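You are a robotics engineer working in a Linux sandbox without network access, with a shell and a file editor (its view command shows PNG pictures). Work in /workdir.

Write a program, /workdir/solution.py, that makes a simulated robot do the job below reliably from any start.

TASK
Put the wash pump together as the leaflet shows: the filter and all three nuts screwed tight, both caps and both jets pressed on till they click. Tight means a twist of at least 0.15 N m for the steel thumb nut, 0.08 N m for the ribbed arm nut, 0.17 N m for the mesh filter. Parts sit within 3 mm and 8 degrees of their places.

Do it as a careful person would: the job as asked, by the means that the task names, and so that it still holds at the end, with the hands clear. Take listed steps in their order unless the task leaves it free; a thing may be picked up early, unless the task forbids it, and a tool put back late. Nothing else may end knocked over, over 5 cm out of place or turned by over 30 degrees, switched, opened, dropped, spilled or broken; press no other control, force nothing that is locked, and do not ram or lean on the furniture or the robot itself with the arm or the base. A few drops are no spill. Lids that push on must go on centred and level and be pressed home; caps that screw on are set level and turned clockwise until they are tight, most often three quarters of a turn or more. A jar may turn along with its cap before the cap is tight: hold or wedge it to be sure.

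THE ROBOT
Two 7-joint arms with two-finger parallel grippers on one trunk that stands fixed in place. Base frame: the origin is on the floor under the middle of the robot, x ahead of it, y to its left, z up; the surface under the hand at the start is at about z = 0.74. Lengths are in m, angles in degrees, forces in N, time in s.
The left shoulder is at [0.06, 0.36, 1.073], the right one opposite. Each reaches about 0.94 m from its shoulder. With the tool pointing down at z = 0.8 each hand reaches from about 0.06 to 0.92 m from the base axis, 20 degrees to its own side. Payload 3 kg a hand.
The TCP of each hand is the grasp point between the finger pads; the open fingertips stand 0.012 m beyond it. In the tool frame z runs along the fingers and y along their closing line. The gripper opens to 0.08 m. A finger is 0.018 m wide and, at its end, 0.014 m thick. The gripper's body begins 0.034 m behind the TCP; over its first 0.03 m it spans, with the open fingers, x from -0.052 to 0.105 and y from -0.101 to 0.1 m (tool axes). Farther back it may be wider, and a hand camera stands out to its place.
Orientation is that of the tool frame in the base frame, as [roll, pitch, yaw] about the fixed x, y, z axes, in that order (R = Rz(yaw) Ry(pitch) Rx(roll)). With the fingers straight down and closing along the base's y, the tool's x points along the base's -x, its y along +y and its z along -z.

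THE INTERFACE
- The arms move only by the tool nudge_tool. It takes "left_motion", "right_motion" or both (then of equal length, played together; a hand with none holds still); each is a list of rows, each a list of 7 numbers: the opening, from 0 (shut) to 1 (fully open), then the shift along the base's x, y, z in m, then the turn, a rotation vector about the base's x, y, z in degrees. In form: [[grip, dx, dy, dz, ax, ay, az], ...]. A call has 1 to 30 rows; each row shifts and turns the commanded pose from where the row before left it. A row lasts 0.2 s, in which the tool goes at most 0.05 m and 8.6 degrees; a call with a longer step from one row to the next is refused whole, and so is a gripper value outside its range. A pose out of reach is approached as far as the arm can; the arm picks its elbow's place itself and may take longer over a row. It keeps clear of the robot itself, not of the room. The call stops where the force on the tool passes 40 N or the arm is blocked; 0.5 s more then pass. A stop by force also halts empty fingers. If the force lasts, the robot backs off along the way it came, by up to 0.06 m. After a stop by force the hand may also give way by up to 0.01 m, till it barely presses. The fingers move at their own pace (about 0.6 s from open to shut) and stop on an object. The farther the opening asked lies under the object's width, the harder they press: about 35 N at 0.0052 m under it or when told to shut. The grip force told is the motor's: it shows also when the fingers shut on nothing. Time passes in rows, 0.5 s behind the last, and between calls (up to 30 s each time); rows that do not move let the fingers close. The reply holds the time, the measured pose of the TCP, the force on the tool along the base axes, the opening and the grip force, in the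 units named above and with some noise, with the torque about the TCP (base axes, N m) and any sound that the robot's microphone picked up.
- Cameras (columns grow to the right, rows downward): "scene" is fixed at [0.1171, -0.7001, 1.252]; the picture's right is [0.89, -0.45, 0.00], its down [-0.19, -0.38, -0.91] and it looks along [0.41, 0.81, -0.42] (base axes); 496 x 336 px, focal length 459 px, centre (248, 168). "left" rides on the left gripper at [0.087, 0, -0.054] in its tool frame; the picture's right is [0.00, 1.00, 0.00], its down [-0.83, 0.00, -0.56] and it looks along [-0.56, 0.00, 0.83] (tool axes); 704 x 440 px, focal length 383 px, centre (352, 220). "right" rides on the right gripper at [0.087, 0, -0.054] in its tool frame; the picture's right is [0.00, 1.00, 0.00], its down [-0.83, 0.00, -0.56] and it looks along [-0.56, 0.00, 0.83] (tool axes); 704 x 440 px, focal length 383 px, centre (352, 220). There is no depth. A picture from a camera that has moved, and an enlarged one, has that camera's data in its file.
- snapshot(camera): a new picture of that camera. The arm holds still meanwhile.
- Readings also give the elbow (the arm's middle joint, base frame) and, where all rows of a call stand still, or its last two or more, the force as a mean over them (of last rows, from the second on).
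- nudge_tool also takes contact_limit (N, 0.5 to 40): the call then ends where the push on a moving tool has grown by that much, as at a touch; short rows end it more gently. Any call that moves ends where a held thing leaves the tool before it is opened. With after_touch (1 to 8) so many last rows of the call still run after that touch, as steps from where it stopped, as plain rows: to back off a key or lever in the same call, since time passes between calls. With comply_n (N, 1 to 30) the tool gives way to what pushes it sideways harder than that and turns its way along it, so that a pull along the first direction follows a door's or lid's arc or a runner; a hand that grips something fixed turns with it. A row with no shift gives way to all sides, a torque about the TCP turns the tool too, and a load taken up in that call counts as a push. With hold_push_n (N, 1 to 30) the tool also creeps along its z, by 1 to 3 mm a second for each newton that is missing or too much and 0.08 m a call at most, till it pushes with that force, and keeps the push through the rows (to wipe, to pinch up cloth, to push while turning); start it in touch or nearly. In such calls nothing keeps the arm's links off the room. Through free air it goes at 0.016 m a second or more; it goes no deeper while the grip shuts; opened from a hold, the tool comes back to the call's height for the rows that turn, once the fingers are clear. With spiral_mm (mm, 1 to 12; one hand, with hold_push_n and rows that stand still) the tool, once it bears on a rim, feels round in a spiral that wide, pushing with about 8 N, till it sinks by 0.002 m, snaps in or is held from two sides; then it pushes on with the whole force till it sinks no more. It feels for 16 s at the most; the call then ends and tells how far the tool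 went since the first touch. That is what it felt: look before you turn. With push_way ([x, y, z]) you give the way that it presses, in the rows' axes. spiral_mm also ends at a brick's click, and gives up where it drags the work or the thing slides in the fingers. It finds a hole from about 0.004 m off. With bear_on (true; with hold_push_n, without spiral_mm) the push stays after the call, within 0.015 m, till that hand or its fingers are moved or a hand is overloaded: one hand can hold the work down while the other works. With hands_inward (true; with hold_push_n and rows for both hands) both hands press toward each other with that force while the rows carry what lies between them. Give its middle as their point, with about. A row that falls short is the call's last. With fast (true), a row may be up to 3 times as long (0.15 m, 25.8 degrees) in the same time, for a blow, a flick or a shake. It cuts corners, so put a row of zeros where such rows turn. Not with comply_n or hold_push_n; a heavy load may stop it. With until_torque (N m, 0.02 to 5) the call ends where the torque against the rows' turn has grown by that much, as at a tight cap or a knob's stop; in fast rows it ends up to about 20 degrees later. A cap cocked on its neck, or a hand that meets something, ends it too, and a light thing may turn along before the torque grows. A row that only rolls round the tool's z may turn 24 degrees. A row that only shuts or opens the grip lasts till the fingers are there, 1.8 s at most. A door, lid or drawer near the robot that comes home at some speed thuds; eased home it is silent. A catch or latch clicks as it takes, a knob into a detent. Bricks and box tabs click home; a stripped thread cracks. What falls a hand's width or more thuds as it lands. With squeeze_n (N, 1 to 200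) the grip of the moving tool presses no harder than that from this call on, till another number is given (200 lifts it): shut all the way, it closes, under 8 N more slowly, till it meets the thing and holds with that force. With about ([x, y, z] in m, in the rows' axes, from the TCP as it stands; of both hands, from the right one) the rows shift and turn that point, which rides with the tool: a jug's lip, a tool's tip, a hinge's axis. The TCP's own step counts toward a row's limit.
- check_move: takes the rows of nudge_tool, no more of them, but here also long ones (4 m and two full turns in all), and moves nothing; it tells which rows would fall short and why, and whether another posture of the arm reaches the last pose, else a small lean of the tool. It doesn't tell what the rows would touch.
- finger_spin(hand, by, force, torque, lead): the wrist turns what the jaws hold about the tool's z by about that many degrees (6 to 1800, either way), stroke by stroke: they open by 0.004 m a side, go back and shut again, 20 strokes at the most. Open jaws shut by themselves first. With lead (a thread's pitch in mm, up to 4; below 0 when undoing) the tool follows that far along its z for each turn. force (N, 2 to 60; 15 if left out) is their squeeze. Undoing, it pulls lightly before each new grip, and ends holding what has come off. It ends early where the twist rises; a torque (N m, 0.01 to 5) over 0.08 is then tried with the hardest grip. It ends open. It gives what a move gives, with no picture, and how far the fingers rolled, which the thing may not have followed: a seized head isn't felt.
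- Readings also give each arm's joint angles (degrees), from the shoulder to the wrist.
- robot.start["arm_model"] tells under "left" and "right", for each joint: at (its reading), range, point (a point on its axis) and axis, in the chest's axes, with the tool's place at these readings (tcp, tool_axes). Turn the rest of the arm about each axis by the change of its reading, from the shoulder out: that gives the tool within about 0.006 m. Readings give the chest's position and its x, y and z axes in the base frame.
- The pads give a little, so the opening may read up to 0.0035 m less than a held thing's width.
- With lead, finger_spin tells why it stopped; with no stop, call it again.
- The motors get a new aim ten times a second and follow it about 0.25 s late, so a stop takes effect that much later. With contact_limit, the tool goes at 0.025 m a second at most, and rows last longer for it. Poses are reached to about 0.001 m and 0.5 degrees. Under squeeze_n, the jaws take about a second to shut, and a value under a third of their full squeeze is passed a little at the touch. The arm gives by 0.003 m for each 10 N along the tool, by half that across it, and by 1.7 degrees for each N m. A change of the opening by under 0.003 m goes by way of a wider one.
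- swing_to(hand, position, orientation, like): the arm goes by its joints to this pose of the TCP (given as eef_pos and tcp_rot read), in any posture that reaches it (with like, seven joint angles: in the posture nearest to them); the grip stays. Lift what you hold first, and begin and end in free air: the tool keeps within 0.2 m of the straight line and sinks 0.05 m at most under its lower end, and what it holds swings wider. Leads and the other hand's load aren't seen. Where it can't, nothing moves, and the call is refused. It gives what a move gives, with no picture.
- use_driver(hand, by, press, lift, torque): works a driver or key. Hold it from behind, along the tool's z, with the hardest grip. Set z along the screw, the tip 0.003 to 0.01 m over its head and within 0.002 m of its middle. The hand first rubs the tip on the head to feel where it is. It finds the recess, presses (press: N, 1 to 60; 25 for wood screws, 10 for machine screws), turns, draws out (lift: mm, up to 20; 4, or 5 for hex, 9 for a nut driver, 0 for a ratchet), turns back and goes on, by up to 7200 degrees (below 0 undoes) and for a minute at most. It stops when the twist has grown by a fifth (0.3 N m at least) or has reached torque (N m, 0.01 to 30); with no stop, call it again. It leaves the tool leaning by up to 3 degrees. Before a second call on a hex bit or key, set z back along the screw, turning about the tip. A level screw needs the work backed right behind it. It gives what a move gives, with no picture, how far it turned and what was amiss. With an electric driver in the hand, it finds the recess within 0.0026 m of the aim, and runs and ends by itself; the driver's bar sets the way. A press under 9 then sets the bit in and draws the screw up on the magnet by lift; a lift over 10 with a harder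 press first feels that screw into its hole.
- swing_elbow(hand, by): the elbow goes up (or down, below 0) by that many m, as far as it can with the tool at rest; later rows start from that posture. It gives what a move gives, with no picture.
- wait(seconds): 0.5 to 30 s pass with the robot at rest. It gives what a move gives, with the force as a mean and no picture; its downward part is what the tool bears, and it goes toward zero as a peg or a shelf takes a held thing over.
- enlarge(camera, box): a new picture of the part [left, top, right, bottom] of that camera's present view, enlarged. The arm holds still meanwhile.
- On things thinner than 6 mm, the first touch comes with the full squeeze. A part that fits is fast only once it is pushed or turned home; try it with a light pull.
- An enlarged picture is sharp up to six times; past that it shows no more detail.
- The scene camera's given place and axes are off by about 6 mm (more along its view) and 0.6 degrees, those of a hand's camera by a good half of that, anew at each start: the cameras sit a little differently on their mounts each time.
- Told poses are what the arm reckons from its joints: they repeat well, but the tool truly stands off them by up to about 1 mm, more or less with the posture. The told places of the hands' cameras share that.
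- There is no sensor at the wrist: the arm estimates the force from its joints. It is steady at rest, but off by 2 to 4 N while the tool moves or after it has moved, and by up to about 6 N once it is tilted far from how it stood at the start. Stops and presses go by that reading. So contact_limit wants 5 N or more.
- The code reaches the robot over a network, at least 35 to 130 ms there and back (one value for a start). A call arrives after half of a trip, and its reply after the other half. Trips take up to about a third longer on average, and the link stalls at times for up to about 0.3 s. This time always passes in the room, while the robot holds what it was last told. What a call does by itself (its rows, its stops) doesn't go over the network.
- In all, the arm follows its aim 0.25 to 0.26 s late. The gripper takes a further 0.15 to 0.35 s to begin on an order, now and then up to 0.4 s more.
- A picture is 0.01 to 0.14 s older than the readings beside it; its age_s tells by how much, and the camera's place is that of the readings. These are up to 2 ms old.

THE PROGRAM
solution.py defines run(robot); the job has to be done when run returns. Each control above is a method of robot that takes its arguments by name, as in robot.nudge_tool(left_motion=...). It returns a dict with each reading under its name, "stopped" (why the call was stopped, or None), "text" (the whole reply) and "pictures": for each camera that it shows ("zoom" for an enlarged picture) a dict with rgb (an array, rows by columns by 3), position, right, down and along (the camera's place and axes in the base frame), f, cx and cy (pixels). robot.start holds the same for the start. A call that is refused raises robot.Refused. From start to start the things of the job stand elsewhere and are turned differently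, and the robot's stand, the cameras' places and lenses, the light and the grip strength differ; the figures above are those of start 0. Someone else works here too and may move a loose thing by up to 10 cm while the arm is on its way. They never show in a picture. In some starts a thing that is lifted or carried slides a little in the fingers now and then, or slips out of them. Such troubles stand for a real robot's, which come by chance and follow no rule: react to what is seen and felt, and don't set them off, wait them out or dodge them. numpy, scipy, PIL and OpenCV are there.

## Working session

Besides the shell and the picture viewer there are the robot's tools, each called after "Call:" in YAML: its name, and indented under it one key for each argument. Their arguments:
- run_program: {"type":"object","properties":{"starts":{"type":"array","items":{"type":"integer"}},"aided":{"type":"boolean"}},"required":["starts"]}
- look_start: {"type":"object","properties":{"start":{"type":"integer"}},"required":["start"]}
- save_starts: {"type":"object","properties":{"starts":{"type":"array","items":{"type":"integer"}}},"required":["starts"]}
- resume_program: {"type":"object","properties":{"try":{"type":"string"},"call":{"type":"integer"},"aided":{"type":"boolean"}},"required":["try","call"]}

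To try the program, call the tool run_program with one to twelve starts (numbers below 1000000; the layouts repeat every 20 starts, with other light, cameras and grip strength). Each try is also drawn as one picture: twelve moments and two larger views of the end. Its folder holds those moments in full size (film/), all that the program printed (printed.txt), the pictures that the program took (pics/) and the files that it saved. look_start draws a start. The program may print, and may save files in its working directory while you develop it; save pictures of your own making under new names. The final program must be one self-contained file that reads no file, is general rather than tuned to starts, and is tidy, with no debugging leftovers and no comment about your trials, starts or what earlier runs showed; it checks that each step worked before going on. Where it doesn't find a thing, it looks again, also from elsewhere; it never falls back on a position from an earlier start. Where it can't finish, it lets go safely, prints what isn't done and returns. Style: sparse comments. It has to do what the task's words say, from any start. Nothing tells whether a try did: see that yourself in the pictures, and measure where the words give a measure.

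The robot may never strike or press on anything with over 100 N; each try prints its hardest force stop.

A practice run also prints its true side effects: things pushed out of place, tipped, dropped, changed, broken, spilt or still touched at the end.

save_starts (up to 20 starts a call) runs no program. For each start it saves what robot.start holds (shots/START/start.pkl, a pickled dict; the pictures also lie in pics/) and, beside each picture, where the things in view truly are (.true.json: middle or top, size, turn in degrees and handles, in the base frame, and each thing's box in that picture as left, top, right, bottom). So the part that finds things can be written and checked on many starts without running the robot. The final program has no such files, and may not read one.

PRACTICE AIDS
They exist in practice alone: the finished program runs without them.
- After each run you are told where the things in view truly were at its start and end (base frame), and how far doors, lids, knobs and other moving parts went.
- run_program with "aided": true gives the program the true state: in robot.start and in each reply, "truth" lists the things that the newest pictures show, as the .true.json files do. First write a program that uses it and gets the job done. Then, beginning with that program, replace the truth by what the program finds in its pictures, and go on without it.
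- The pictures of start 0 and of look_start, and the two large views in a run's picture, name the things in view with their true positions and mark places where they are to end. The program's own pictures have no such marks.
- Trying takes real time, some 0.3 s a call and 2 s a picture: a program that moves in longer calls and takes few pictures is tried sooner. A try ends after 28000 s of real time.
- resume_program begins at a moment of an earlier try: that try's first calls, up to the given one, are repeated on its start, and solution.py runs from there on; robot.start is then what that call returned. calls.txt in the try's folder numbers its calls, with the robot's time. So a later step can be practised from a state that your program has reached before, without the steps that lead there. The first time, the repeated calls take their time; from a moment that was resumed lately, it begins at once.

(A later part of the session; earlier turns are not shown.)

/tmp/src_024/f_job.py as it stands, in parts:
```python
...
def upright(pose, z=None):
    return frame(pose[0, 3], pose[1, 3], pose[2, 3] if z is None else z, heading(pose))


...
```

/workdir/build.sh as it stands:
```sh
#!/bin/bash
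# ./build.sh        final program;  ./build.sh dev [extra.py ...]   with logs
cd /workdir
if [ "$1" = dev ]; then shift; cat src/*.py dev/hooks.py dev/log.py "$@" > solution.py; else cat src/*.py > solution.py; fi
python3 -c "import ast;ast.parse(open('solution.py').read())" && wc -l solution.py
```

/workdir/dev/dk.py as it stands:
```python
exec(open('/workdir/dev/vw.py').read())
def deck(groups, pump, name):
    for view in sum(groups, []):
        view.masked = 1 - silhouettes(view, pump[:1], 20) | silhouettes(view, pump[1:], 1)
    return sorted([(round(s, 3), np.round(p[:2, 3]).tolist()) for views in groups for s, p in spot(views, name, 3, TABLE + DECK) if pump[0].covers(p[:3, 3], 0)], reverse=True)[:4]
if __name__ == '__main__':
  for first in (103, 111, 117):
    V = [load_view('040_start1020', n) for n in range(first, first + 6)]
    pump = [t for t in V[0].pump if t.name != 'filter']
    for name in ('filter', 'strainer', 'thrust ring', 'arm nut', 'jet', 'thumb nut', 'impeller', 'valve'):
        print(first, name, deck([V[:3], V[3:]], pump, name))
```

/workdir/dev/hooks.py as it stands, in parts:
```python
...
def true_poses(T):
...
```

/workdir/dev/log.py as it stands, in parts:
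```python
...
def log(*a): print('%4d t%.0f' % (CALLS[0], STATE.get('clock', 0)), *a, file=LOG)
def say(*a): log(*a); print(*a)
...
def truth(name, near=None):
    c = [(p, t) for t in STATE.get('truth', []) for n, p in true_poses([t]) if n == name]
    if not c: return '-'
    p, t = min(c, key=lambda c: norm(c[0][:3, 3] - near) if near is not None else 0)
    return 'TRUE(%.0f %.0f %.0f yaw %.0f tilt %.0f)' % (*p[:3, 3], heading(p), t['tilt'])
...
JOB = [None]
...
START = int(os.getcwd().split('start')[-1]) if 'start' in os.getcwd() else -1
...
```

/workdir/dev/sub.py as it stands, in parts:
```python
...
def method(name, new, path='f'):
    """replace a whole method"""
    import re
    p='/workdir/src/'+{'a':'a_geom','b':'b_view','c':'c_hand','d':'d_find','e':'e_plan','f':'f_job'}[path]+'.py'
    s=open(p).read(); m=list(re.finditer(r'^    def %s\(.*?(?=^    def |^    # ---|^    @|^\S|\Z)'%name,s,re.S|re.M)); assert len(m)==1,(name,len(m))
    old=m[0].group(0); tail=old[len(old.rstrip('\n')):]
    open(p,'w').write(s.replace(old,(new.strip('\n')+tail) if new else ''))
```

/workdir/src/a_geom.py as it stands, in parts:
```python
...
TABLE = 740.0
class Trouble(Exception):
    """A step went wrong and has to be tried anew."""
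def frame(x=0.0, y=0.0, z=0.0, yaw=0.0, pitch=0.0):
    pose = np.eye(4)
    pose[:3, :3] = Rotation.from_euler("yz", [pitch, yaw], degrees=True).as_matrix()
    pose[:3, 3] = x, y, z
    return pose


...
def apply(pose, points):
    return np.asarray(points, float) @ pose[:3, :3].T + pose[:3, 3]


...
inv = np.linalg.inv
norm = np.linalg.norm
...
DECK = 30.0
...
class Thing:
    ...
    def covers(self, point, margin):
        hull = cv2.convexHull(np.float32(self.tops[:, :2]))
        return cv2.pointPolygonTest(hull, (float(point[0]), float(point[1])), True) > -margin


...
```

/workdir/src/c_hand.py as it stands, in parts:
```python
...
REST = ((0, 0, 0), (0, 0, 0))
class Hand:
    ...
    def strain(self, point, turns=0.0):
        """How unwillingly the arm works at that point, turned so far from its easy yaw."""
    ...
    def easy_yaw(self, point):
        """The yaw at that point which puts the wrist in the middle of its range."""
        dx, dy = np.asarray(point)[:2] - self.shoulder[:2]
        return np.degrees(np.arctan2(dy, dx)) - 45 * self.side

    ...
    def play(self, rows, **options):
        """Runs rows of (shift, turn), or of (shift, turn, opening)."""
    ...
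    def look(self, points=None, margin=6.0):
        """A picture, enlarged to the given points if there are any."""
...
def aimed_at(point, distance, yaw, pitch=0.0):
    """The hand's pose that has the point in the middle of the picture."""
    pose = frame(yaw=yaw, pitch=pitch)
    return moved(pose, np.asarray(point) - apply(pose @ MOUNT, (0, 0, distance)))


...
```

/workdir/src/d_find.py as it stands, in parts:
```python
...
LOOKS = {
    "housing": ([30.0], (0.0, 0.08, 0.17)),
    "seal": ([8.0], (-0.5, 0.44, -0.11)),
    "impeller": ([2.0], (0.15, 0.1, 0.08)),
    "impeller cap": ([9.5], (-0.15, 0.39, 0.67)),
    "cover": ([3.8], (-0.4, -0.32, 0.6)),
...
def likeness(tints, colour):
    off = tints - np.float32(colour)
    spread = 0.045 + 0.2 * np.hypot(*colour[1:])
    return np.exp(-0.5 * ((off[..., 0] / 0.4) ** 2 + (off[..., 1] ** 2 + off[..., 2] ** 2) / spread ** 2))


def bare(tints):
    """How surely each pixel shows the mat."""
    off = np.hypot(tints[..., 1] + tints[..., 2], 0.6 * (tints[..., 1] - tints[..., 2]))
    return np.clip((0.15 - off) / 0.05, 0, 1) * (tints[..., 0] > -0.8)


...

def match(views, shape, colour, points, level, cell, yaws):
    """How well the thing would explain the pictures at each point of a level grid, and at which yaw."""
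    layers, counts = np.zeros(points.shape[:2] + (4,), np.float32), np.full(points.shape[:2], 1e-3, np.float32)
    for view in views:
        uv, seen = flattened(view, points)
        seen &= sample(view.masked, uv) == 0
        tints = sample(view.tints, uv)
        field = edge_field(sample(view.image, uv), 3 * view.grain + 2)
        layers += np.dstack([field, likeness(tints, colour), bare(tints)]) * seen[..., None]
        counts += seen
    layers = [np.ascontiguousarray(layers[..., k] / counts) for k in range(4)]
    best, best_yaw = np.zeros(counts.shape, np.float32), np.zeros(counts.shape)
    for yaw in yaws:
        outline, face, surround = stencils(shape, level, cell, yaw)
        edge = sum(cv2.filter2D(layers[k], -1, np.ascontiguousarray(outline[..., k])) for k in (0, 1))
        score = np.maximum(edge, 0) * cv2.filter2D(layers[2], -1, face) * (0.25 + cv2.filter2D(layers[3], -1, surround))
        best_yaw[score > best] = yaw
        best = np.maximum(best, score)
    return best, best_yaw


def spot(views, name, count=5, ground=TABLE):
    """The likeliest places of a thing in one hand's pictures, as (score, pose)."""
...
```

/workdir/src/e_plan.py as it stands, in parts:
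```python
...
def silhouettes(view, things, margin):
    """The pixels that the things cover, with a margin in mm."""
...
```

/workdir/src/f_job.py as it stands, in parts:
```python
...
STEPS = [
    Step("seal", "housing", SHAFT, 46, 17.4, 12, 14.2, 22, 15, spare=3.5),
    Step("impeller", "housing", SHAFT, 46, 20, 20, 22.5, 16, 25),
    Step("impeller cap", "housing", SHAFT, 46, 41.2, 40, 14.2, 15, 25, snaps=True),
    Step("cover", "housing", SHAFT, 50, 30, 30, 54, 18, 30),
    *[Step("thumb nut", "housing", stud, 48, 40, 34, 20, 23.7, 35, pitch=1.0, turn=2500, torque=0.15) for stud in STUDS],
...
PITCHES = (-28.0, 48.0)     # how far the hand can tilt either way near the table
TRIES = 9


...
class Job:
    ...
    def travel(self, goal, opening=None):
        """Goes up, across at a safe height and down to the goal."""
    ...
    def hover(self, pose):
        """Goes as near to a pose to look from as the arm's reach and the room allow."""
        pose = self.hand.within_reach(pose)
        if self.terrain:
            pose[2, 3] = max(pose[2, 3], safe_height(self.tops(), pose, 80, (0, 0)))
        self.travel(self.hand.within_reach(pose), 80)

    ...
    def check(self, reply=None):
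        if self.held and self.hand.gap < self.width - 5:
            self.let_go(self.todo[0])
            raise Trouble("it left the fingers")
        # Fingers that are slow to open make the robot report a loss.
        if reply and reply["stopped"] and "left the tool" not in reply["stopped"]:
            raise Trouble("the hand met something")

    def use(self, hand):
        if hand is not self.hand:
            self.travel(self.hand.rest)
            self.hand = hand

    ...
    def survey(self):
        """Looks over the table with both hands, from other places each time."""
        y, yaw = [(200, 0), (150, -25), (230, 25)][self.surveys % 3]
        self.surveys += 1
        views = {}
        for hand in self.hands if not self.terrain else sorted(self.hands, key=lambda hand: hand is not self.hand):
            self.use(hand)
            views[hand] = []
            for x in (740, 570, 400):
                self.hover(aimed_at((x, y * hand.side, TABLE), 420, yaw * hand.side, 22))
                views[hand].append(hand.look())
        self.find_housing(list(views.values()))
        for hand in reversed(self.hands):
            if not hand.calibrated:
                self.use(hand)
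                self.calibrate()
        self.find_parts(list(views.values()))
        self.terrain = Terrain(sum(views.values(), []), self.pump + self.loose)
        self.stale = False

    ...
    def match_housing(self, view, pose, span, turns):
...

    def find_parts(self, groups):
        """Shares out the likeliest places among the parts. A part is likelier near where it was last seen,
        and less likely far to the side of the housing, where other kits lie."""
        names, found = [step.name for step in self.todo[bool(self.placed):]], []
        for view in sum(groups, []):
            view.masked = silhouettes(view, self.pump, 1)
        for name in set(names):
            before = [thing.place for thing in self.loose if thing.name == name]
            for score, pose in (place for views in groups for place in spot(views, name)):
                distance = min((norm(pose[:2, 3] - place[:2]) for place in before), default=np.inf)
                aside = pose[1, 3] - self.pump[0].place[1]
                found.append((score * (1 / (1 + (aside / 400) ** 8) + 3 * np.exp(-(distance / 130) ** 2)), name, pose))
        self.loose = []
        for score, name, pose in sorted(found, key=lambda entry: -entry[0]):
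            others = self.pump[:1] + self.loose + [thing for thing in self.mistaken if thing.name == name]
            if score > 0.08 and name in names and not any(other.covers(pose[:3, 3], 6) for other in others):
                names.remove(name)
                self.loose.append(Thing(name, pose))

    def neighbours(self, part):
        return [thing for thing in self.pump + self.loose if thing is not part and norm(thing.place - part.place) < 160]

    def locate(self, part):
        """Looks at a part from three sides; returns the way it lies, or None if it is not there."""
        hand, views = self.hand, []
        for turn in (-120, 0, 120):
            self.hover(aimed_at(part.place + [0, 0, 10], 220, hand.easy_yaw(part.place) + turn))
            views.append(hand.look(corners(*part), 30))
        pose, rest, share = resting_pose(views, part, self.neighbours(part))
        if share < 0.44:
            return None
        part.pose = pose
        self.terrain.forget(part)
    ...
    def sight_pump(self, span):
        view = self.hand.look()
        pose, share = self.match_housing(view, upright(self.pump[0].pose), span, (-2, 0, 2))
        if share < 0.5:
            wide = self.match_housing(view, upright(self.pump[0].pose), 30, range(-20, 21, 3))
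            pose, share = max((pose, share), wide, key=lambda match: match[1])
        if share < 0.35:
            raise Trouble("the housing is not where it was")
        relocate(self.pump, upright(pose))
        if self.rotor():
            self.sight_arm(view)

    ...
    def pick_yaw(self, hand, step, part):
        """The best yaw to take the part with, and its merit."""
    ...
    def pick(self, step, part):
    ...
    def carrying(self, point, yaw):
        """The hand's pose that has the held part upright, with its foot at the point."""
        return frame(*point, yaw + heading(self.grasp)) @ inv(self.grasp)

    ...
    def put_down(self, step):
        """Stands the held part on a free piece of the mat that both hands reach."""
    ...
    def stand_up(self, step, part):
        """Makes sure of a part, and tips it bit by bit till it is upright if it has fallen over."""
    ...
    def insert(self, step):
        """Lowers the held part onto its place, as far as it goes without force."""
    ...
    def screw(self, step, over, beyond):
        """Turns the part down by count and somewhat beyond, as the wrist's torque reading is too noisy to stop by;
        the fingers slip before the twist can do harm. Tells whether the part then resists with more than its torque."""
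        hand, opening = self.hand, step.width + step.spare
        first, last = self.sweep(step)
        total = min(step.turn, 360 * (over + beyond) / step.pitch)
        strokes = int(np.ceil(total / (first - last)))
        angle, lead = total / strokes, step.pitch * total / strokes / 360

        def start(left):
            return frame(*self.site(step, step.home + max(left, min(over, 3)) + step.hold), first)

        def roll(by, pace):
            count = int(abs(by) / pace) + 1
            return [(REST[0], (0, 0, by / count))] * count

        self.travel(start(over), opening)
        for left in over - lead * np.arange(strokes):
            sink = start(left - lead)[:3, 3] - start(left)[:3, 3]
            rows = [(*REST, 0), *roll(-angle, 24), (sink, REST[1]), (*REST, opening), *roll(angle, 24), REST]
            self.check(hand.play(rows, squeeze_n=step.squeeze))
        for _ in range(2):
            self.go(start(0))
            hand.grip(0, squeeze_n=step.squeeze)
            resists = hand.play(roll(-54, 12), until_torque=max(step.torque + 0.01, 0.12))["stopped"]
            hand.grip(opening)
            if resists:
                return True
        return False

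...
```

```bash
cd /workdir && cat > /tmp/e2.py <<'EOF'
import sys; sys.path.insert(0,'/workdir/dev'); from sub import *
sub('d', 'def match(views, shape, colour, points, level, cell, yaws):\n', 'def match(views, shape, colour, points, level, cell, yaws):\n')
sub('d', '''        layers += np.dstack([field, likeness(tints, colour), bare(tints)]) * seen[..., None]
''', '''        ground = likeness(tints, LOOKS["housing"][1]) if points[0, 0, 2] - level > TABLE + 1 else bare(tints)
        layers += np.dstack([field, likeness(tints, colour), ground]) * seen[..., None]
''')
method('find_parts', '''
    def find_parts(self, groups):
        """Shares out the likeliest places among the parts. A part is likelier near where it was last seen,
        and less likely far to the side of the housing, where other kits lie."""
        names, found = [step.name for step in self.todo[bool(self.placed):]], []
        for view in sum(groups, []):
            view.masked = silhouettes(view, self.pump, 1)
        for name in set(names):
            before = [thing.place for thing in self.loose if thing.name == name]
            for score, pose in (place for views in groups for place in spot(views, name)):
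                distance = min((norm(pose[:2, 3] - place[:2]) for place in before), default=np.inf)
                aside = pose[1, 3] - self.pump[0].place[1]
                found.append((score * (1 / (1 + (aside / 400) ** 8) + 3 * np.exp(-(distance / 130) ** 2)), name, pose))
        self.loose = []
        self.share_out(names, found, self.pump[:1])
        if self.terrain and self.todo[0].name in names:
            self.share_out(names, self.find_on_deck(groups, self.todo[0].name), [])

    def find_on_deck(self, groups, name):
        """The places where a part may have fallen on the housing."""
        for view in sum(groups, []):
            view.masked = 1 - silhouettes(view, self.pump[:1], 20) | silhouettes(view, self.pump[1:], 1)
        places = [place for views in groups for place in spot(views, name, 3, TABLE + DECK)]
        return [(score, name, pose) for score, pose in places if self.pump[0].covers(pose[:3, 3], 0)]

    def share_out(self, names, found, taken):
        for score, name, pose in sorted(found, key=lambda entry: -entry[0]):
            others = taken + self.loose + [thing for thing in self.mistaken if thing.name == name]
            if score > 0.08 and name in names and not any(other.covers(pose[:3, 3], 6) for other in others):
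                names.remove(name)
                self.loose.append(Thing(name, pose))
''')
sub('f', '''            wide = self.match_housing(view, upright(self.pump[0].pose), 30, range(-20, 21, 3))
            pose, share = max((pose, share), wide, key=lambda match: match[1])
''', '''            rough = self.match_housing(view, upright(self.pump[0].pose), 30, range(-20, 21, 3))[0]
            pose, share = max((pose, share), self.match_housing(view, upright(rough), 4, range(-3, 4)), key=lambda match: match[1])
''')
sub('f', '''            self.check(hand.play(rows, squeeze_n=step.squeeze))''', '''            self.check(hand.play(rows, squeeze_n=round(2 * step.torque / FRICTION / (step.width / 1000))))''')
sub('f', '''TRIES = 9
''', '''FRICTION = 0.36             # of the finger pads
TRIES = 9
''')
sub('f', "the fingers slip before the twist can do harm.", "the fingers slip at twice its torque.")
EOF
python3 /tmp/e2.py && python3 dev/dk.py | head -8; python3 -c "
for t,w in ((.15,23.7),(.17,52),(.08,29.4)): print(round(2*t/.36/(w/1000)))"; grep -n "def screw" -A4 src/f_job.py
```

```text
103 filter [(0.447, [458.0, -27.0]), (0.062, [456.0, -25.0]), (0.041, [498.0, 20.0]), (0.04, [458.0, 21.0])]
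103 strainer [(0.049, [545.0, -0.0]), (0.049, [484.0, 27.0]), (0.042, [448.0, 48.0]), (0.039, [541.0, -13.0])]
103 thrust ring [(0.0, [581.0, 2.0]), (0.0, [551.0, 140.0]), (0.0, [445.0, 128.0])]
103 arm nut [(0.131, [478.0, 16.0]), (0.088, [555.0, 20.0]), (0.078, [525.0, 136.0]), (0.077, [492.0, -10.0])]
103 jet [(0.0, [551.0, 142.0]), (0.0, [472.0, 145.0])]
103 thumb nut [(0.136, [448.0, 136.0]), (0.106, [475.0, 137.0]), (0.091, [489.0, 138.0]), (0.07, [512.0, -38.0])]
103 impeller [(0.053, [484.0, 18.0]), (0.039, [544.0, 132.0]), (0.038, [519.0, 30.0]), (0.026, [529.0, 35.0])]
103 valve [(0.042, [455.0, -4.0])]
35
18
15
596:    def screw(self, step, over, beyond):
597-        """Turns the part down by count and somewhat beyond, as the wrist's torque reading is too noisy to stop by;
598-        the fingers slip at twice its torque. Tells whether the part then resists with more than its torque."""
599-        hand, opening = self.hand, step.width + step.spare
600-        first, last = self.sweep(step)
```

```bash
cd /workdir && cat > dev/y3.py <<'EOF'

# ======== drop-on-deck experiment
def run(robot):
    s = Job(robot); JOB[0] = s
    try:
        s.survey()
        rng = np.random.default_rng(START)
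        names = ['seal', 'impeller', 'impeller cap', 'thumb nut', 'valve', 'valve cap', 'filter', 'strainer', 'thrust ring', 'arm nut', 'jet', 'cover', 'spray arm']
        gone = []
        for name in list(rng.permutation(names[:11]))[:8] + [names[11 + START % 2]]:
            step = next(t for t in STEPS if t.name == name)
            s.todo = [step] + [t for t in STEPS if t is not step and t not in gone]; s.mistaken = []
            try:
                if s.stale: s.survey()
                s.fresh = True
                part = [t for t in s.loose if t.name == name][0]
                s.use(min(s.hands, key=lambda h: h.strain(part.place))); h = s.hand
                s.pick(step, part)
                at = [(15, 35), (10, -40), (22, 30), (-78, 38), (-78, -38), (12, 0)][rng.integers(6)]
                point = apply(s.pump[0].pose, (*at, 48 + rng.choice([25, 40, 55])))
                s.travel(s.carrying(point, h.easy_yaw(point)))
                h.play([(*REST, step.width + 14), REST, REST, REST, REST])
                s.held = None; part.pose = frame(*point[:2], TABLE); s.loose.append(part); s.stale = True
                s.hover(aimed_at(part.place, 330, h.yaw)); h.look()
                t = truth(name, part.place); c = [p for n, p in true_poses(STATE['truth']) if n == name]
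                local = np.round((inv(s.pump[0].pose) @ min(c, key=lambda p: norm(p[:3, 3] - part.place)))[:3, 3]) if c else '?'
                log('DROPPED', name, local, t)
            except (Trouble, robot.Refused, IndexError) as e:
                say(name, 'not dropped:', e); s.stale = True
                if s.held: s.put_down(step)
                continue
            notes = []
            for attempt in range(3):
                try:
                    if s.held: s.put_down(step)
                    s.survey(); s.fresh = True
                    parts = [t for t in s.loose if t.name == name]
                    if len(parts) < sum(t.name == name for t in s.todo): raise Trouble('unseen')
                    for p in parts: s.stand_up(step, p)
                    for p in [t for t in s.loose if t.name == name and t.ground > TABLE]:
                        s.use(max(s.hands, key=lambda h: s.pick_yaw(h, step, p)[1])); s.pick(step, p); s.put_down(step)
                    s.hover(aimed_at(part.place, 400, s.hand.easy_yaw(part.place))); s.hand.look()
                    notes.append('DONE'); break
                except (Trouble, robot.Refused) as e:
                    notes.append(str(e)[-28:]); s.stale = True
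            else: gone.append(step)
            say(name, local, t[-9:], notes, 'call', CALLS[0])
    except Exception:
        log(traceback.format_exc()); print(traceback.format_exc()[-400:])
EOF
./build.sh dev && python3 dev/mock.py 22 | tail -3; ./build.sh dev dev/y3.py
```

```text
1765 solution.py
The pump is put together.
2.8829660415649414
1814 solution.py
```

Call:
run_program:
  starts: [180,183,186,187]
  aided: true

```text
start 180: the program ran to its end; ended at 1506 s after 678 calls; force stops 0; side effects: none; picture: runs/041_start180/film.png
truly, at the start (base frame, m): pump housing middle [0.512, 0.054, 0.764], turned -87.0 degrees; shaft seal middle [0.574, 0.256, 0.744], turned 44.0 degrees; pump impeller middle [0.638, 0.229, 0.75], turned -102.0 degrees; pump cover middle [0.446, 0.29, 0.778], turned -16.0 degrees; thrust ring middle [0.64, 0.317, 0.745], turned 58.0 degrees; spare spray arm middle [0.34, 0.072, 0.749], turned -59.0 degrees; drain valve middle [0.549, 0.182, 0.757], turned 37.0 degrees; coarse strainer middle [0.4, -0.098, 0.759], turned 111.0 degrees; impeller cap middle [0.528, 0.229, 0.745], turned -134.0 degrees; steel thumb nut middle [0.671, -0.217, 0.749], turned -160.0 degrees; steel thumb nut middle [0.624, -0.064, 0.749], turned -11.0 degrees; ribbed arm nut middle [0.402, -0.179, 0.748], turned 88.0 degrees; spray jet middle [0.341, -0.16, 0.746], turned 159.0 degrees; spray jet middle [0.3, -0.062, 0.746], turned -144.0 degrees; valve cap middle [0.631, 0.095, 0.752], turned -177.0 degrees; mesh filter middle [0.491, -0.11, 0.763], turned -57.0 degrees
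truly, at the end (base frame, m): pump housing middle [0.512, 0.054, 0.764], turned -87.0 degrees; shaft seal middle [0.598, 0.268, 0.744], turned 36.0 degrees; pump impeller middle [0.534, 0.135, 0.78], turned -125.0 degrees; pump cover middle [0.503, 0.041, 0.814], turned -41.0 degrees; spare spray arm middle [0.34, 0.072, 0.749], turned -59.0 degrees; drain valve middle [0.383, 0.181, 0.757], turned 32.0 degrees; coarse strainer middle [0.4, -0.098, 0.759], turned 111.0 degrees; impeller cap middle [0.488, 0.071, 0.76], turned 146.0 degrees; steel thumb nut middle [0.671, -0.217, 0.749], turned -160.0 degrees; steel thumb nut middle [0.624, -0.064, 0.749], turned -11.0 degrees; spray jet middle [0.462, 0.041, 0.776], turned 169.0 degrees; spray jet middle [0.3, -0.062, 0.746], turned -144.0 degrees; valve cap middle [0.585, 0.022, 0.758], turned -33.0 degrees; mesh filter middle [0.491, -0.11, 0.763], turned -57.0 degrees; soap pump middle [0.62, -0.445, 0.808], turned -90.0 degrees; pump collar middle [0.545, -0.5, 0.748], turned -90.0 degrees
jet [ 10. -40.  30.] 9 tilt 0) ['DONE'] call 84
arm nut [11. -0. 30.] 7 tilt 0) ['is not where it seemed to be', 'is not where it seemed to be', 'the hand met something'] call 165
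thrust ring [12. -2. 46.] 6 tilt 0) ['is not where it seemed to be', 'unseen', 'unseen'] call 239
impeller cap [-18. -12.   9.]  tilt 90) ['unseen', 'is not where it seemed to be', 'unseen'] call 311
impeller [-79.  36.  30.] 5 tilt 0) ['is not where it seemed to be', 'is not where it seemed to be', 'is not where it seemed to be'] call 401
seal [ 16. -23.  25.] tilt 119) ['DONE'] call 469
valve cap [37. 81. -5.] tilt 133) ['the hand met something', 'the hand met something', 'the hand met something'] call 554
valve [-79. -39.  30.] 1 tilt 0) ['DONE'] call 619
cover [12. -1. 36.] 1 tilt 1) ['is not where it seemed to be', 'unseen', 'unseen'] call 678

start 183: the program ran to its end; ended at 635 s after 285 calls; force stops 0; side effects: washpump strainer is still touched; picture: runs/041_start183/film.png
truly, at the start (base frame, m): pump housing middle [0.525, 0.0, 0.764], turned -90.0 degrees; shaft seal middle [0.509, 0.313, 0.744], turned -74.0 degrees; pump impeller middle [0.328, -0.19, 0.75], turned -1.0 degrees; pump cover middle [0.451, 0.155, 0.778], turned 85.0 degrees; thrust ring middle [0.341, 0.137, 0.745], turned -110.0 degrees; spare spray arm middle [0.378, 0.0, 0.749], turned -89.0 degrees; drain valve middle [0.435, -0.13, 0.757], turned 158.0 degrees; coarse strainer middle [0.603, -0.152, 0.759], turned 153.0 degrees; impeller cap middle [0.443, 0.266, 0.745], turned 20.0 degrees; steel thumb nut middle [0.27, -0.095, 0.749], turned -176.0 degrees; steel thumb nut middle [0.392, -0.24, 0.749], turned -29.0 degrees; ribbed arm nut middle [0.338, 0.193, 0.748], turned 92.0 degrees; spray jet middle [0.264, -0.149, 0.746], turned -28.0 degrees; spray jet middle [0.314, 0.054, 0.746], turned 10.0 degrees; valve cap middle [0.617, 0.261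, 0.752], turned 4.0 degrees; mesh filter middle [0.494, -0.219, 0.763], turned 8.0 degrees
truly, at the end (base frame, m): pump housing middle [0.525, 0.0, 0.764], turned -90.0 degrees; shaft seal middle [0.509, 0.313, 0.744], turned -74.0 degrees; pump impeller middle [0.328, -0.19, 0.75], turned -1.0 degrees; pump cover middle [0.451, 0.155, 0.778], turned 85.0 degrees; thrust ring middle [0.341, 0.137, 0.745], turned -110.0 degrees; spare spray arm middle [0.378, 0.0, 0.749], turned -89.0 degrees; drain valve middle [0.435, -0.13, 0.757], turned 158.0 degrees; coarse strainer middle [0.308, -0.092, 0.764], turned 61.0 degrees; impeller cap middle [0.443, 0.266, 0.745], turned 20.0 degrees; steel thumb nut middle [0.372, 0.232, 0.749], turned 172.0 degrees; steel thumb nut middle [0.392, -0.24, 0.749], turned -29.0 degrees; ribbed arm nut middle [0.546, -0.021, 0.778], turned 83.0 degrees; spray jet middle [0.264, -0.149, 0.746], turned -28.0 degrees; spray jet middle [0.314, 0.054, 0.746], turned 10.0 degrees; valve cap middle [0.617, 0.261, 0.752], turned 4.0 degrees; mesh filter middle [0.494, -0.219, 0.763], turned 8.0 degrees
arm nut [21. 31. 30.] 3 tilt 0) ['is not where it seemed to be', 'is not where it seemed to be', 'the arm does not reach'] call 122
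thumb nut [-78.  38.  30.] 5 tilt 0) ['DONE'] call 198
, line 1298, in let_go
    on_pump = norm(part.place[:2] - self.site(step, 0)[:2]) < 8
                                    ~~~~~~~~~^^^^^^^^^
  File "solution.py", line 1183, in site
    return apply(self.base(step).pose, (*step.site, z))
                 ~~~~~~~~~^^^^^^
  File "solution.py", line 1180, in base
    return next(thing for thing in self.pump if thing.name == step.base)
StopIteration

start 186: the program ran to its end; ended at 1303 s after 579 calls; force stops 0; side effects: washpump strainer is still touched; picture: runs/041_start186/film.png
truly, at the start (base frame, m): pump housing middle [0.575, -0.1, 0.764], turned -90.0 degrees; shaft seal middle [0.416, -0.043, 0.744], turned -175.0 degrees; pump impeller middle [0.512, 0.062, 0.75], turned -180.0 degrees; pump cover middle [0.603, 0.071, 0.778], turned -1.0 degrees; thrust ring middle [0.445, -0.09, 0.745], turned 103.0 degrees; spare spray arm middle [0.455, -0.257, 0.749], turned -90.0 degrees; drain valve middle [0.685, 0.031, 0.757], turned 122.0 degrees; coarse strainer middle [0.544, -0.354, 0.759], turned -40.0 degrees; impeller cap middle [0.47, 0.196, 0.745], turned -151.0 degrees; steel thumb nut middle [0.349, -0.26, 0.749], turned 161.0 degrees; steel thumb nut middle [0.446, 0.06, 0.749], turned 8.0 degrees; ribbed arm nut middle [0.632, -0.24, 0.748], turned 170.0 degrees; spray jet middle [0.719, -0.304, 0.746], turned -60.0 degrees; spray jet middle [0.313, -0.072, 0.746], turned -38.0 degrees; valve cap middle [0.712, -0.059, 0.752], turned 168.0 degrees; mesh filter middle [0.56, -0.251, 0.763], turned -157.0 degrees
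truly, at the end (base frame, m): pump housing middle [0.575, -0.1, 0.764], turned -90.0 degrees; pump cover middle [0.603, 0.071, 0.778], turned -1.0 degrees; thrust ring middle [0.445, -0.09, 0.745], turned 103.0 degrees; spare spray arm middle [0.455, -0.257, 0.749], turned -90.0 degrees; coarse strainer middle [0.384, -0.012, 0.759], turned 112.0 degrees; impeller cap middle [0.449, 0.135, 0.745], turned -154.0 degrees; steel thumb nut middle [0.446, 0.06, 0.749], turned 8.0 degrees; ribbed arm nut middle [0.595, -0.12, 0.778], turned 175.0 degrees; spray jet middle [0.555, -0.123, 0.776], turned 7.0 degrees; mesh filter middle [0.73, -0.032, 0.763], turned -47.0 degrees; blue button middle [0.405, 0.26, 0.747], turned -90.0 degrees; swing spout middle [0.41, 0.504, 0.783], turned 0.0 degrees; red cartridge middle [0.47, 0.26, 0.763], turned -90.0 degrees; wooden spout rest middle [0.41, 0.504, 0.76], turned 0.0 degrees; ribbed spout cap middle [0.49, 0.43, 0.751], turned -90.0 degrees; nylon ring middle [0.49, 0.505, 0.744], turned -90.0 degrees
impeller [-81.  38.  30.] 2 tilt 0) ['is not where it seemed to be', 'is not where it seemed to be', 'is not where it seemed to be'] call 118
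filter [-78.  38.  50.] 7 tilt 0) ['is not where it seemed to be', 'is not where it seemed to be', 'is not where it seemed to be'] call 206
seal [-78.  37.  50.] 0 tilt 0) ['is not where it seemed to be', 'is not where it seemed to be', 'is not where it seemed to be'] call 296
impeller cap [-77. -39.  30.] 9 tilt 0) ['DONE'] call 359
jet [24. -9. 30.] 7 tilt 0) ['DONE'] call 402
arm nut [21. 30. 30.] 5 tilt 0) ['is not where it seemed to be', 'is not where it seemed to be', 'is not where it seemed to be'] call 479
, line 1298, in let_go
    on_pump = norm(part.place[:2] - self.site(step, 0)[:2]) < 8
                                    ~~~~~~~~~^^^^^^^^^
  File "solution.py", line 1183, in site
    return apply(self.base(step).pose, (*step.site, z))
                 ~~~~~~~~~^^^^^^
  File "solution.py", line 1180, in base
    return next(thing for thing in self.pump if thing.name == step.base)
StopIteration

start 187: the program ran to its end; ended at 295 s after 129 calls; force stops 0; side effects: washpump hub is still touched; picture: runs/041_start187/film.png
truly, at the start (base frame, m): pump housing middle [0.559, 0.025, 0.764], turned -87.0 degrees; shaft seal middle [0.503, 0.249, 0.744], turned -79.0 degrees; pump impeller middle [0.353, 0.218, 0.75], turned 126.0 degrees; pump cover middle [0.676, 0.218, 0.778], turned -139.0 degrees; thrust ring middle [0.571, 0.22, 0.745], turned 146.0 degrees; spare spray arm middle [0.404, -0.043, 0.749], turned 105.0 degrees; drain valve middle [0.329, 0.025, 0.757], turned -12.0 degrees; coarse strainer middle [0.708, -0.151, 0.759], turned 128.0 degrees; impeller cap middle [0.422, 0.135, 0.745], turned 3.0 degrees; steel thumb nut middle [0.333, -0.245, 0.749], turned 170.0 degrees; steel thumb nut middle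 [0.598, -0.258, 0.749], turned 134.0 degrees; ribbed arm nut middle [0.434, -0.265, 0.748], turned 87.0 degrees; spray jet middle [0.725, 0.055, 0.746], turned 64.0 degrees; spray jet middle [0.536, -0.199, 0.746], turned -17.0 degrees; valve cap middle [0.674, 0.099, 0.752], turned 109.0 degrees; mesh filter middle [0.577, -0.139, 0.763], turned -94.0 degrees
truly, at the end (base frame, m): pump housing middle [0.559, 0.025, 0.764], turned -87.0 degrees; pump cover middle [0.676, 0.218, 0.778], turned -139.0 degrees; spare spray arm middle [0.404, -0.043, 0.749], turned 105.0 degrees; drain valve middle [0.329, 0.025, 0.757], turned -12.0 degrees; coarse strainer middle [0.708, -0.151, 0.759], turned 128.0 degrees; impeller cap middle [0.422, 0.135, 0.745], turned 3.0 degrees; steel thumb nut middle [0.333, -0.245, 0.749], turned 170.0 degrees; steel thumb nut middle [0.598, -0.258, 0.749], turned 134.0 degrees; ribbed arm nut middle [0.448, -0.222, 0.748], turned -121.0 degrees; spray jet middle [0.725, 0.055, 0.746], turned 64.0 degrees; spray jet middle [0.536, -0.199, 0.746], turned -17.0 degrees; valve cap middle [0.674, 0.099, 0.752], turned 109.0 degrees; mesh filter middle [0.577, -0.139, 0.763], turned -94.0 degrees; wooden pump holder middle [0.67, -0.495, 0.763], turned -90.0 degrees; soap pump middle [0.67, -0.495, 0.808], turned -90.0 degrees; pump collar middle [0.595, -0.55, 0.748], turned -90.0 degrees
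, line 1298, in let_go
    on_pump = norm(part.place[:2] - self.site(step, 0)[:2]) < 8
                                    ~~~~~~~~~^^^^^^^^^
  File "solution.py", line 1183, in site
    return apply(self.base(step).pose, (*step.site, z))
                 ~~~~~~~~~^^^^^^
  File "solution.py", line 1180, in base
    return next(thing for thing in self.pump if thing.name == step.base)
StopIteration
```

```bash
cd /workdir && for s in 180 183 186; do echo == $s; grep -n "DROPPED\|resting\|  rest \|  ! \|found.* 770" runs/041_start$s/log.txt | cut -c1-170 | head -42; done
```

```text
== 180
139:  54 t95 DROPPED jet [ 10. -40.  30.] TRUE(462 41 770 yaw 169 tilt 0)
175:  75 t145   resting v32 share 0.71
176:  75 t145   rest 0 (299.84 -61.31 740.00 | 0.00 0.00 -0.0) TRUE(300 -62 740 yaw -144 tilt 0)
183:  82 t164   resting v35 share 0.68
184:  82 t164   rest 0 (300.12 -61.58 740.00 | 0.00 0.00 -0.0) TRUE(300 -62 740 yaw -144 tilt 0)
201:  97 t186 DROPPED arm nut [11. -0. 30.] TRUE(502 43 770 yaw 127 tilt 0)
238: 120 t241   resting v50 share 0.32
239: 120 t241   rest None (216.25 -188.86 740.00 | -0.00 0.00 0.0) TRUE(502 43 770 yaw 127 tilt 0)
240: 120 t241   ! stand_up Trouble('the arm nut is not where it seemed to be')
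274: 140 t307   resting v59 share 0.23
275: 140 t307   rest None (217.50 59.54 740.00 | -0.00 0.00 0.0) TRUE(502 43 770 yaw 127 tilt 0)
276: 140 t307   ! stand_up Trouble('the arm nut is not where it seemed to be')
304: 153 t335   found arm nut (502.50 42.66 770.00 | -0.00 0.00 0.0)
311: 160 t364   resting v68 share 0.59
312: 160 t364   rest 0 (502.60 42.70 770.00 | -0.00 0.00 0.0) TRUE(502 43 770 yaw 127 tilt 0)
319: 165 t373   ! pick Trouble('the hand met something')
363: 193 t421 DROPPED thrust ring [12. -2. 46.] TRUE(502 41 786 yaw 26 tilt 0)
390: 206 t437   found thrust ring (505.00 33.98 770.00 | -0.00 0.00 0.0)
397: 213 t465   resting v90 share 0.29
398: 213 t465   rest None (505.00 33.98 770.00 | -0.00 0.00 0.0) TRUE(502 41 786 yaw 26 tilt 0)
399: 213 t465   ! stand_up Trouble('the thrust ring is not where it seemed to be')
492: 266 t579 DROPPED impeller cap [-18. -12.   9.] TRUE(488 71 749 yaw 146 tilt 90)
542: 292 t624   found impeller cap (482.50 77.91 770.00 | -0.00 0.00 0.0)
548: 298 t653   resting v128 share 0.28
549: 298 t653   rest None (482.50 77.91 770.00 | -0.00 0.00 0.0) TRUE(488 71 749 yaw 146 tilt 90)
550: 298 t653   ! stand_up Trouble('the impeller cap is not where it seemed to be')
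616: 337 t736 DROPPED impeller [-79.  36.  30.] TRUE(533 135 770 yaw -125 tilt 0)
649: 359 t784   resting v154 share 0.28
650: 359 t784   rest None (582.50 474.79 740.00 | -0.00 0.00 0.0) TRUE(533 135 770 yaw -125 tilt 0)
651: 359 t784   ! stand_up Trouble('the impeller is not where it seemed to be')
683: 379 t846   resting v163 share 0.33
684: 379 t846   rest None (505.00 445.82 740.00 | -0.00 0.00 0.0) TRUE(533 135 770 yaw -125 tilt 0)
685: 379 t846   ! stand_up Trouble('the impeller is not where it seemed to be')
719: 401 t911   resting v172 share 0.37
720: 401 t911   rest None (906.25 -119.01 740.00 | -0.00 0.00 0.0) TRUE(533 135 770 yaw -125 tilt 0)
721: 401 t911   ! stand_up Trouble('the impeller is not where it seemed to be')
761: 428 t975 DROPPED seal [ 16. -23.  25.] TRUE(481 36 765 yaw 126 tilt 119)
785: 441 t994   found seal (462.50 42.30 770.00 | -0.00 0.00 0.0)
792: 448 t1022   resting v192 share 0.68
793: 448 t1022   rest 60 (482.14 35.58 770.00 | -0.00 0.00 10.8) TRUE(481 36 765 yaw 126 tilt 119)
814: 467 t1067   resting v195 share 0.69
815: 467 t1067   rest 0 (598.84 267.98 740.00 | 0.00 0.00 -98.5) TRUE(598 268 740 yaw 36 tilt 180)
== 183
143:  58 t102 DROPPED arm nut [21. 31. 30.] TRUE(546 -21 770 yaw 83 tilt 0)
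179:  79 t154   resting v32 share 0.32
180:  79 t154   rest None (216.25 -188.35 740.00 | -0.00 0.00 0.0) TRUE(546 -21 770 yaw 83 tilt 0)
181:  79 t154   ! stand_up Trouble('the arm nut is not where it seemed to be')
218: 101 t222   resting v41 share 0.36
219: 101 t222   rest None (216.25 -160.90 740.00 | -0.00 0.00 0.0) TRUE(546 -21 770 yaw 83 tilt 0)
220: 101 t222   ! stand_up Trouble('the arm nut is not where it seemed to be')
258: 122 t286   ! locate Trouble('the arm does not reach')
259: 122 t286   ! stand_up Trouble('the arm does not reach')
305: 151 t335 DROPPED thumb nut [-78.  38.  30.] TRUE(553 78 770 yaw 165 tilt 0)
332: 164 t353   found thumb nut (553.75 78.69 770.00 | -0.00 0.00 0.0)
340: 172 t379   resting v68 share 0.78
341: 172 t379   rest 0 (391.46 -240.19 740.00 | 0.00 0.00 -0.0) TRUE(392 -240 740 yaw -29 tilt 0)
349: 180 t402   resting v71 share 0.79
350: 180 t402   rest 0 (553.39 78.03 770.00 | -0.00 0.00 0.0) TRUE(553 78 770 yaw 165 tilt 0)
393: 213 t448 DROPPED strainer [  1. -28.  22.] TRUE(488 -1 762 yaw -152 tilt 81)
426: 232 t490   resting v91 share 0.14
427: 232 t490   rest None (500.00 384.64 740.00 | -0.00 0.00 0.0) TRUE(488 -1 762 yaw -152 tilt 81)
428: 232 t490   ! stand_up Trouble('the strainer is not where it seemed to be')
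463: 253 t549   resting v100 share 0.31
464: 253 t549   rest None (593.75 407.28 740.00 | -0.00 0.00 0.0) TRUE(488 -1 762 yaw -152 tilt 81)
465: 253 t549   ! stand_up Trouble('the strainer is not where it seemed to be')
493: 267 t580   found strainer (490.00 0.02 770.00 | -0.00 0.00 0.0)
500: 274 t610   resting v109 share 0.54
501: 274 t610   rest 81 (486.91 -0.67 770.00 | 0.00 0.00 -22.6) TRUE(488 -1 762 yaw -152 tilt 81)
516: 285 t635   ! shift StopIteration()
517: 285 t635   ! stand_up StopIteration()
== 186
140:  55 t97 DROPPED impeller [-81.  38.  30.] TRUE(603 -19 770 yaw 152 tilt 0)
175:  75 t146   resting v32 share 0.40
176:  75 t146   rest None (557.50 292.89 740.00 | -0.00 0.00 0.0) TRUE(603 -19 770 yaw 152 tilt 0)
177:  75 t146   ! stand_up Trouble('the impeller is not where it seemed to be')
215:  98 t218   resting v41 share 0.29
216:  98 t218   rest None (650.00 313.63 740.00 | -0.00 0.00 0.0) TRUE(603 -19 770 yaw 152 tilt 0)
217:  98 t218   ! stand_up Trouble('the impeller is not where it seemed to be')
252: 118 t287   resting v50 share 0.39
253: 118 t287   rest None (491.25 434.00 740.00 | -0.00 0.00 0.0) TRUE(603 -19 770 yaw 152 tilt 0)
254: 118 t287   ! stand_up Trouble('the impeller is not where it seemed to be')
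297: 144 t346 DROPPED filter [-78.  38.  50.] TRUE(603 -22 790 yaw -137 tilt 0)
330: 163 t387   resting v70 share 0.25
331: 163 t387   rest None (643.75 6.84 740.00 | -0.00 0.00 0.0) TRUE(603 -22 790 yaw -137 tilt 0)
332: 163 t387   ! stand_up Trouble('the filter is not where it seemed to be')
365: 182 t436   resting v79 share 0.19
366: 182 t436   rest None (700.00 -39.23 740.00 | -0.00 0.00 0.0) TRUE(603 -22 790 yaw -137 tilt 0)
367: 182 t436   ! stand_up Trouble('the filter is not where it seemed to be')
405: 206 t495   resting v88 share 0.29
406: 206 t495   rest None (782.50 -51.20 740.00 | -0.00 0.00 0.0) TRUE(603 -22 790 yaw -137 tilt 0)
407: 206 t495   ! stand_up Trouble('the filter is not where it seemed to be')
452: 235 t558 DROPPED seal [-78.  37.  50.] TRUE(602 -21 790 yaw 160 tilt 0)
478: 248 t574   found seal (608.75 -33.50 770.00 | -0.00 0.00 0.0)
486: 256 t602   resting v108 share 0.36
487: 256 t602   rest None (608.75 -33.50 770.00 | -0.00 0.00 0.0) TRUE(602 -21 790 yaw 160 tilt 0)
488: 256 t602   ! stand_up Trouble('the seal is not where it seemed to be')
514: 269 t632   found seal (607.50 -12.32 770.00 | -0.00 0.00 0.0)
522: 277 t659   resting v117 share 0.34
523: 277 t659   rest None (607.50 -12.32 770.00 | -0.00 0.00 0.0) TRUE(602 -21 790 yaw 160 tilt 0)
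524: 277 t659   ! stand_up Trouble('the seal is not where it seemed to be')
556: 296 t716   resting v126 share 0.30
557: 296 t716   rest None (643.75 3.03 740.00 | -0.00 0.00 0.0) TRUE(602 -21 790 yaw 160 tilt 0)
558: 296 t716   ! stand_up Trouble('the seal is not where it seemed to be')
600: 323 t770 DROPPED impeller cap [-77. -39.  30.] TRUE(526 -23 770 yaw -169 tilt 0)
625: 336 t786   found impeller cap (525.00 -22.99 770.00 | -0.00 0.00 0.0)
631: 342 t810   resting v146 share 0.77
632: 342 t810   rest 0 (525.85 -22.84 770.00 | -0.00 0.00 0.0) TRUE(526 -23 770 yaw -169 tilt 0)
672: 372 t847 DROPPED jet [24. -9. 30.] TRUE(555 -123 770 yaw 7 tilt 0)
705: 393 t892   resting v166 share 0.90
706: 393 t892   rest 0 (718.77 -303.51 740.00 | 0.00 0.00 -0.0) TRUE(719 -304 740 yaw -60 tilt 0)
713: 400 t909   resting v169 share 0.67
714: 400 t909   rest 0 (718.58 -303.61 740.00 | 0.00 0.00 -0.0) TRUE(719 -304 740 yaw -60 tilt 0)
731: 415 t928 DROPPED arm nut [21. 30. 30.] TRUE(595 -120 770 yaw 175 tilt 0)
```

```bash
cd /workdir && sed -n 311,322p runs/041_start180/log.txt | cut -c1-250; grep -n "DROPPED valve cap" runs/041_start180/log.txt; awk '/DROPPED valve cap/{f=1} f&&/locate|rest|shift|bench|!|stopped|nudge.*contact/{print}' runs/041_start180/log.txt | head -24 | cut -c1-250; sed -n 250,259p runs/041_start183/log.txt | cut -c1-220
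```

```text
 160 t364   resting v68 share 0.59
 160 t364   rest 0 (502.60 42.70 770.00 | -0.00 0.00 0.0) TRUE(502 43 770 yaw 127 tilt 0)
 160 t364 pick arm nut arm nut
 161 t369     l nudge 16  (501.70 42.90 887.90 | -0.11 0.08 -80.6) gap 40.9/0 [0.8, 0.1, -0.1] [0.03, -0.02, -0.02]  
 162 t369     fit#105 v69 arm nut (502.49 42.10 769.09 | 0.01 0.01 0.0) 0.73  TRUE(502 43 770 yaw 127 tilt 0)
 163 t371     l nudge 3  (502.90 42.80 816.90 | -0.10 -0.02 -80.5) gap 40.9/0 [0.2, -0.8, 0.8] [0.05, 0.07, -0.05]  
 164 t371     fit#106 v70 arm nut (502.73 42.92 769.84 | 0.00 0.00 0.0) 0.63  TRUE(502 43 770 yaw 127 tilt 0)
 165 t373     l nudge 1 {'contact_limit': 10} (502.40 42.00 795.30 | -0.13 0.18 -80.6) gap 40.9/0 [1.1, 0.2, 1.9] [-0.05, 0.13, 0.06] stopped in row 1 (left hand): the force on the tool changed by as much as was asked; the c 
 165 t373   ! pick Trouble('the hand met something')
 165 t373 arm nut [11. -0. 30.] 7 tilt 0) ['is not where it seemed to be', 'is not where it seemed to be', 'the hand met something'] call 165
 165 t373 survey
 166 t374     l nudge 3  (502.60 43.30 845.60 | -0.10 -0.02 -80.5) gap 40.9/0 [-1.6, 0.1, -0.2] [0.09, -0.26, -0.1]  
832: 482 t1089 DROPPED valve cap [37. 81. -5.] TRUE(585 21 735 yaw -30 tilt 133)
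 496 t1121 locate valve cap
 502 t1136   resting v210 share 0.61
 502 t1136   rest 140 (583.36 20.23 740.00 | -0.00 0.00 6.7) TRUE(585 21 735 yaw -30 tilt 133)
 502 t1136 bench valve cap
 502 t1136   bench (280.00 20.00 740.00 | 0.00 0.00 -167.1)
 502 t1136 shift valve cap valve cap    
 505 t1153     l nudge 1 {'contact_limit': 12} (583.20 19.40 777.20 | -0.20 -0.02 6.7) gap 40.7/1 [0.5, 0.0, 0.4] [-0.04, -0.06, 0.04] stopped in row 1 (left hand): the force on the tool changed by as much as was asked; the c 
 505 t1153   ! shift Trouble('the hand met something')
 505 t1153   ! stand_up Trouble('the hand met something')
 520 t1184 locate valve cap
 526 t1198   resting v219 share 0.65
 526 t1198   rest 140 (583.32 20.73 740.00 | -0.00 0.00 8.3) TRUE(585 21 735 yaw -30 tilt 133)
 526 t1198 bench valve cap
 526 t1198   bench (600.00 356.00 740.00 | 0.00 0.00 -70.4)
 526 t1198 shift valve cap valve cap    
 529 t1216     l nudge 1 {'contact_limit': 12} (583.50 20.90 777.00 | -0.72 0.10 8.1) gap 40.3/0 [-0.7, 3.2, 10.0] [-0.22, 0.03, -0.06]  
 530 t1217     l nudge 1 {'contact_limit': 12} (583.70 20.10 777.10 | -0.52 0.13 8.0) gap 40.9/0 [0.7, -0.2, 1.1] [0.01, 0.07, -0.04] stopped in row 1 (left hand): the force on the tool changed by as much as was asked; the c 
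 530 t1217   ! shift Trouble('the hand met something')
 530 t1217   ! stand_up Trouble('the hand met something')
 545 t1248 locate valve cap
 551 t1262   resting v228 share 0.74
 551 t1262   rest 140 (583.56 21.77 740.00 | -0.00 0.00 11.6) TRUE(585 22 735 yaw -33 tilt 133)
 551 t1262 bench valve cap
 551 t1262   bench (280.00 20.00 740.00 | 0.00 0.00 -167.1)
 115 t272     r nudge 8  (380.10 -499.90 1059.70 | -0.40 0.30 0.3) gap 80.0/0 [1.1, 0.7, -0.1] [-0.22, -0.03, -0.09]  
 115 t272 locate arm nut
 116 t278     l nudge 29  (242.80 29.90 877.70 | 0.28 -0.15 132.5) gap 79.9/0 [1.5, 0.0, 0.7] [0.04, 0.2, 0.01]  
 118 t281     l nudge 16  (239.90 67.80 878.00 | 0.09 0.21 -139.3) gap 79.9/0 [0.3, -1.1, 0.4] [0.01, 0.12, 0.2]  ['left hand out of reach, approached as far as the arm can: row 12 (row 12: joint 1, 2 at its end (1 is at
 119 t283     l nudge 3  (239.40 67.70 928.10 | 0.09 0.21 -139.4) gap 79.9/0 [1.0, -0.3, -0.6] [-0.08, 0.19, 0.0]  
 120 t284     l swing 0 {'position': [0.23508276216332405, 0.08304498407514904, 0.927918], 'orientation': [-179.99999999999997, 0.0, 72.54371598745735]} (235.60 83.20 927.90 | 0.07 -0.13 -107.3) gap 79.9/0 [0.5, -1.0, 0.
 121 t285     l nudge 3  (237.00 82.70 912.00 | 0.31 0.32 -107.4) gap 79.9/0 [0.8, -0.2, 0.5] [-0.06, 0.17, 0.07]  ['left hand out of reach, approached as far as the arm can: row 1 (row 1: joint 1, 2 at its end (1 is at 
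 122 t286     l nudge 2  (238.40 82.10 900.40 | -0.14 0.57 -107.4) gap 79.9/0 [0.6, 0.3, 0.4] [-0.05, 0.04, 0.15]  ['left hand out of reach, approached as far as the arm can: row 1 (row 1: joint 1, 2 at its end (1 is at 
 122 t286   ! locate Trouble('the arm does not reach')
 122 t286   ! stand_up Trouble('the arm does not reach')
```

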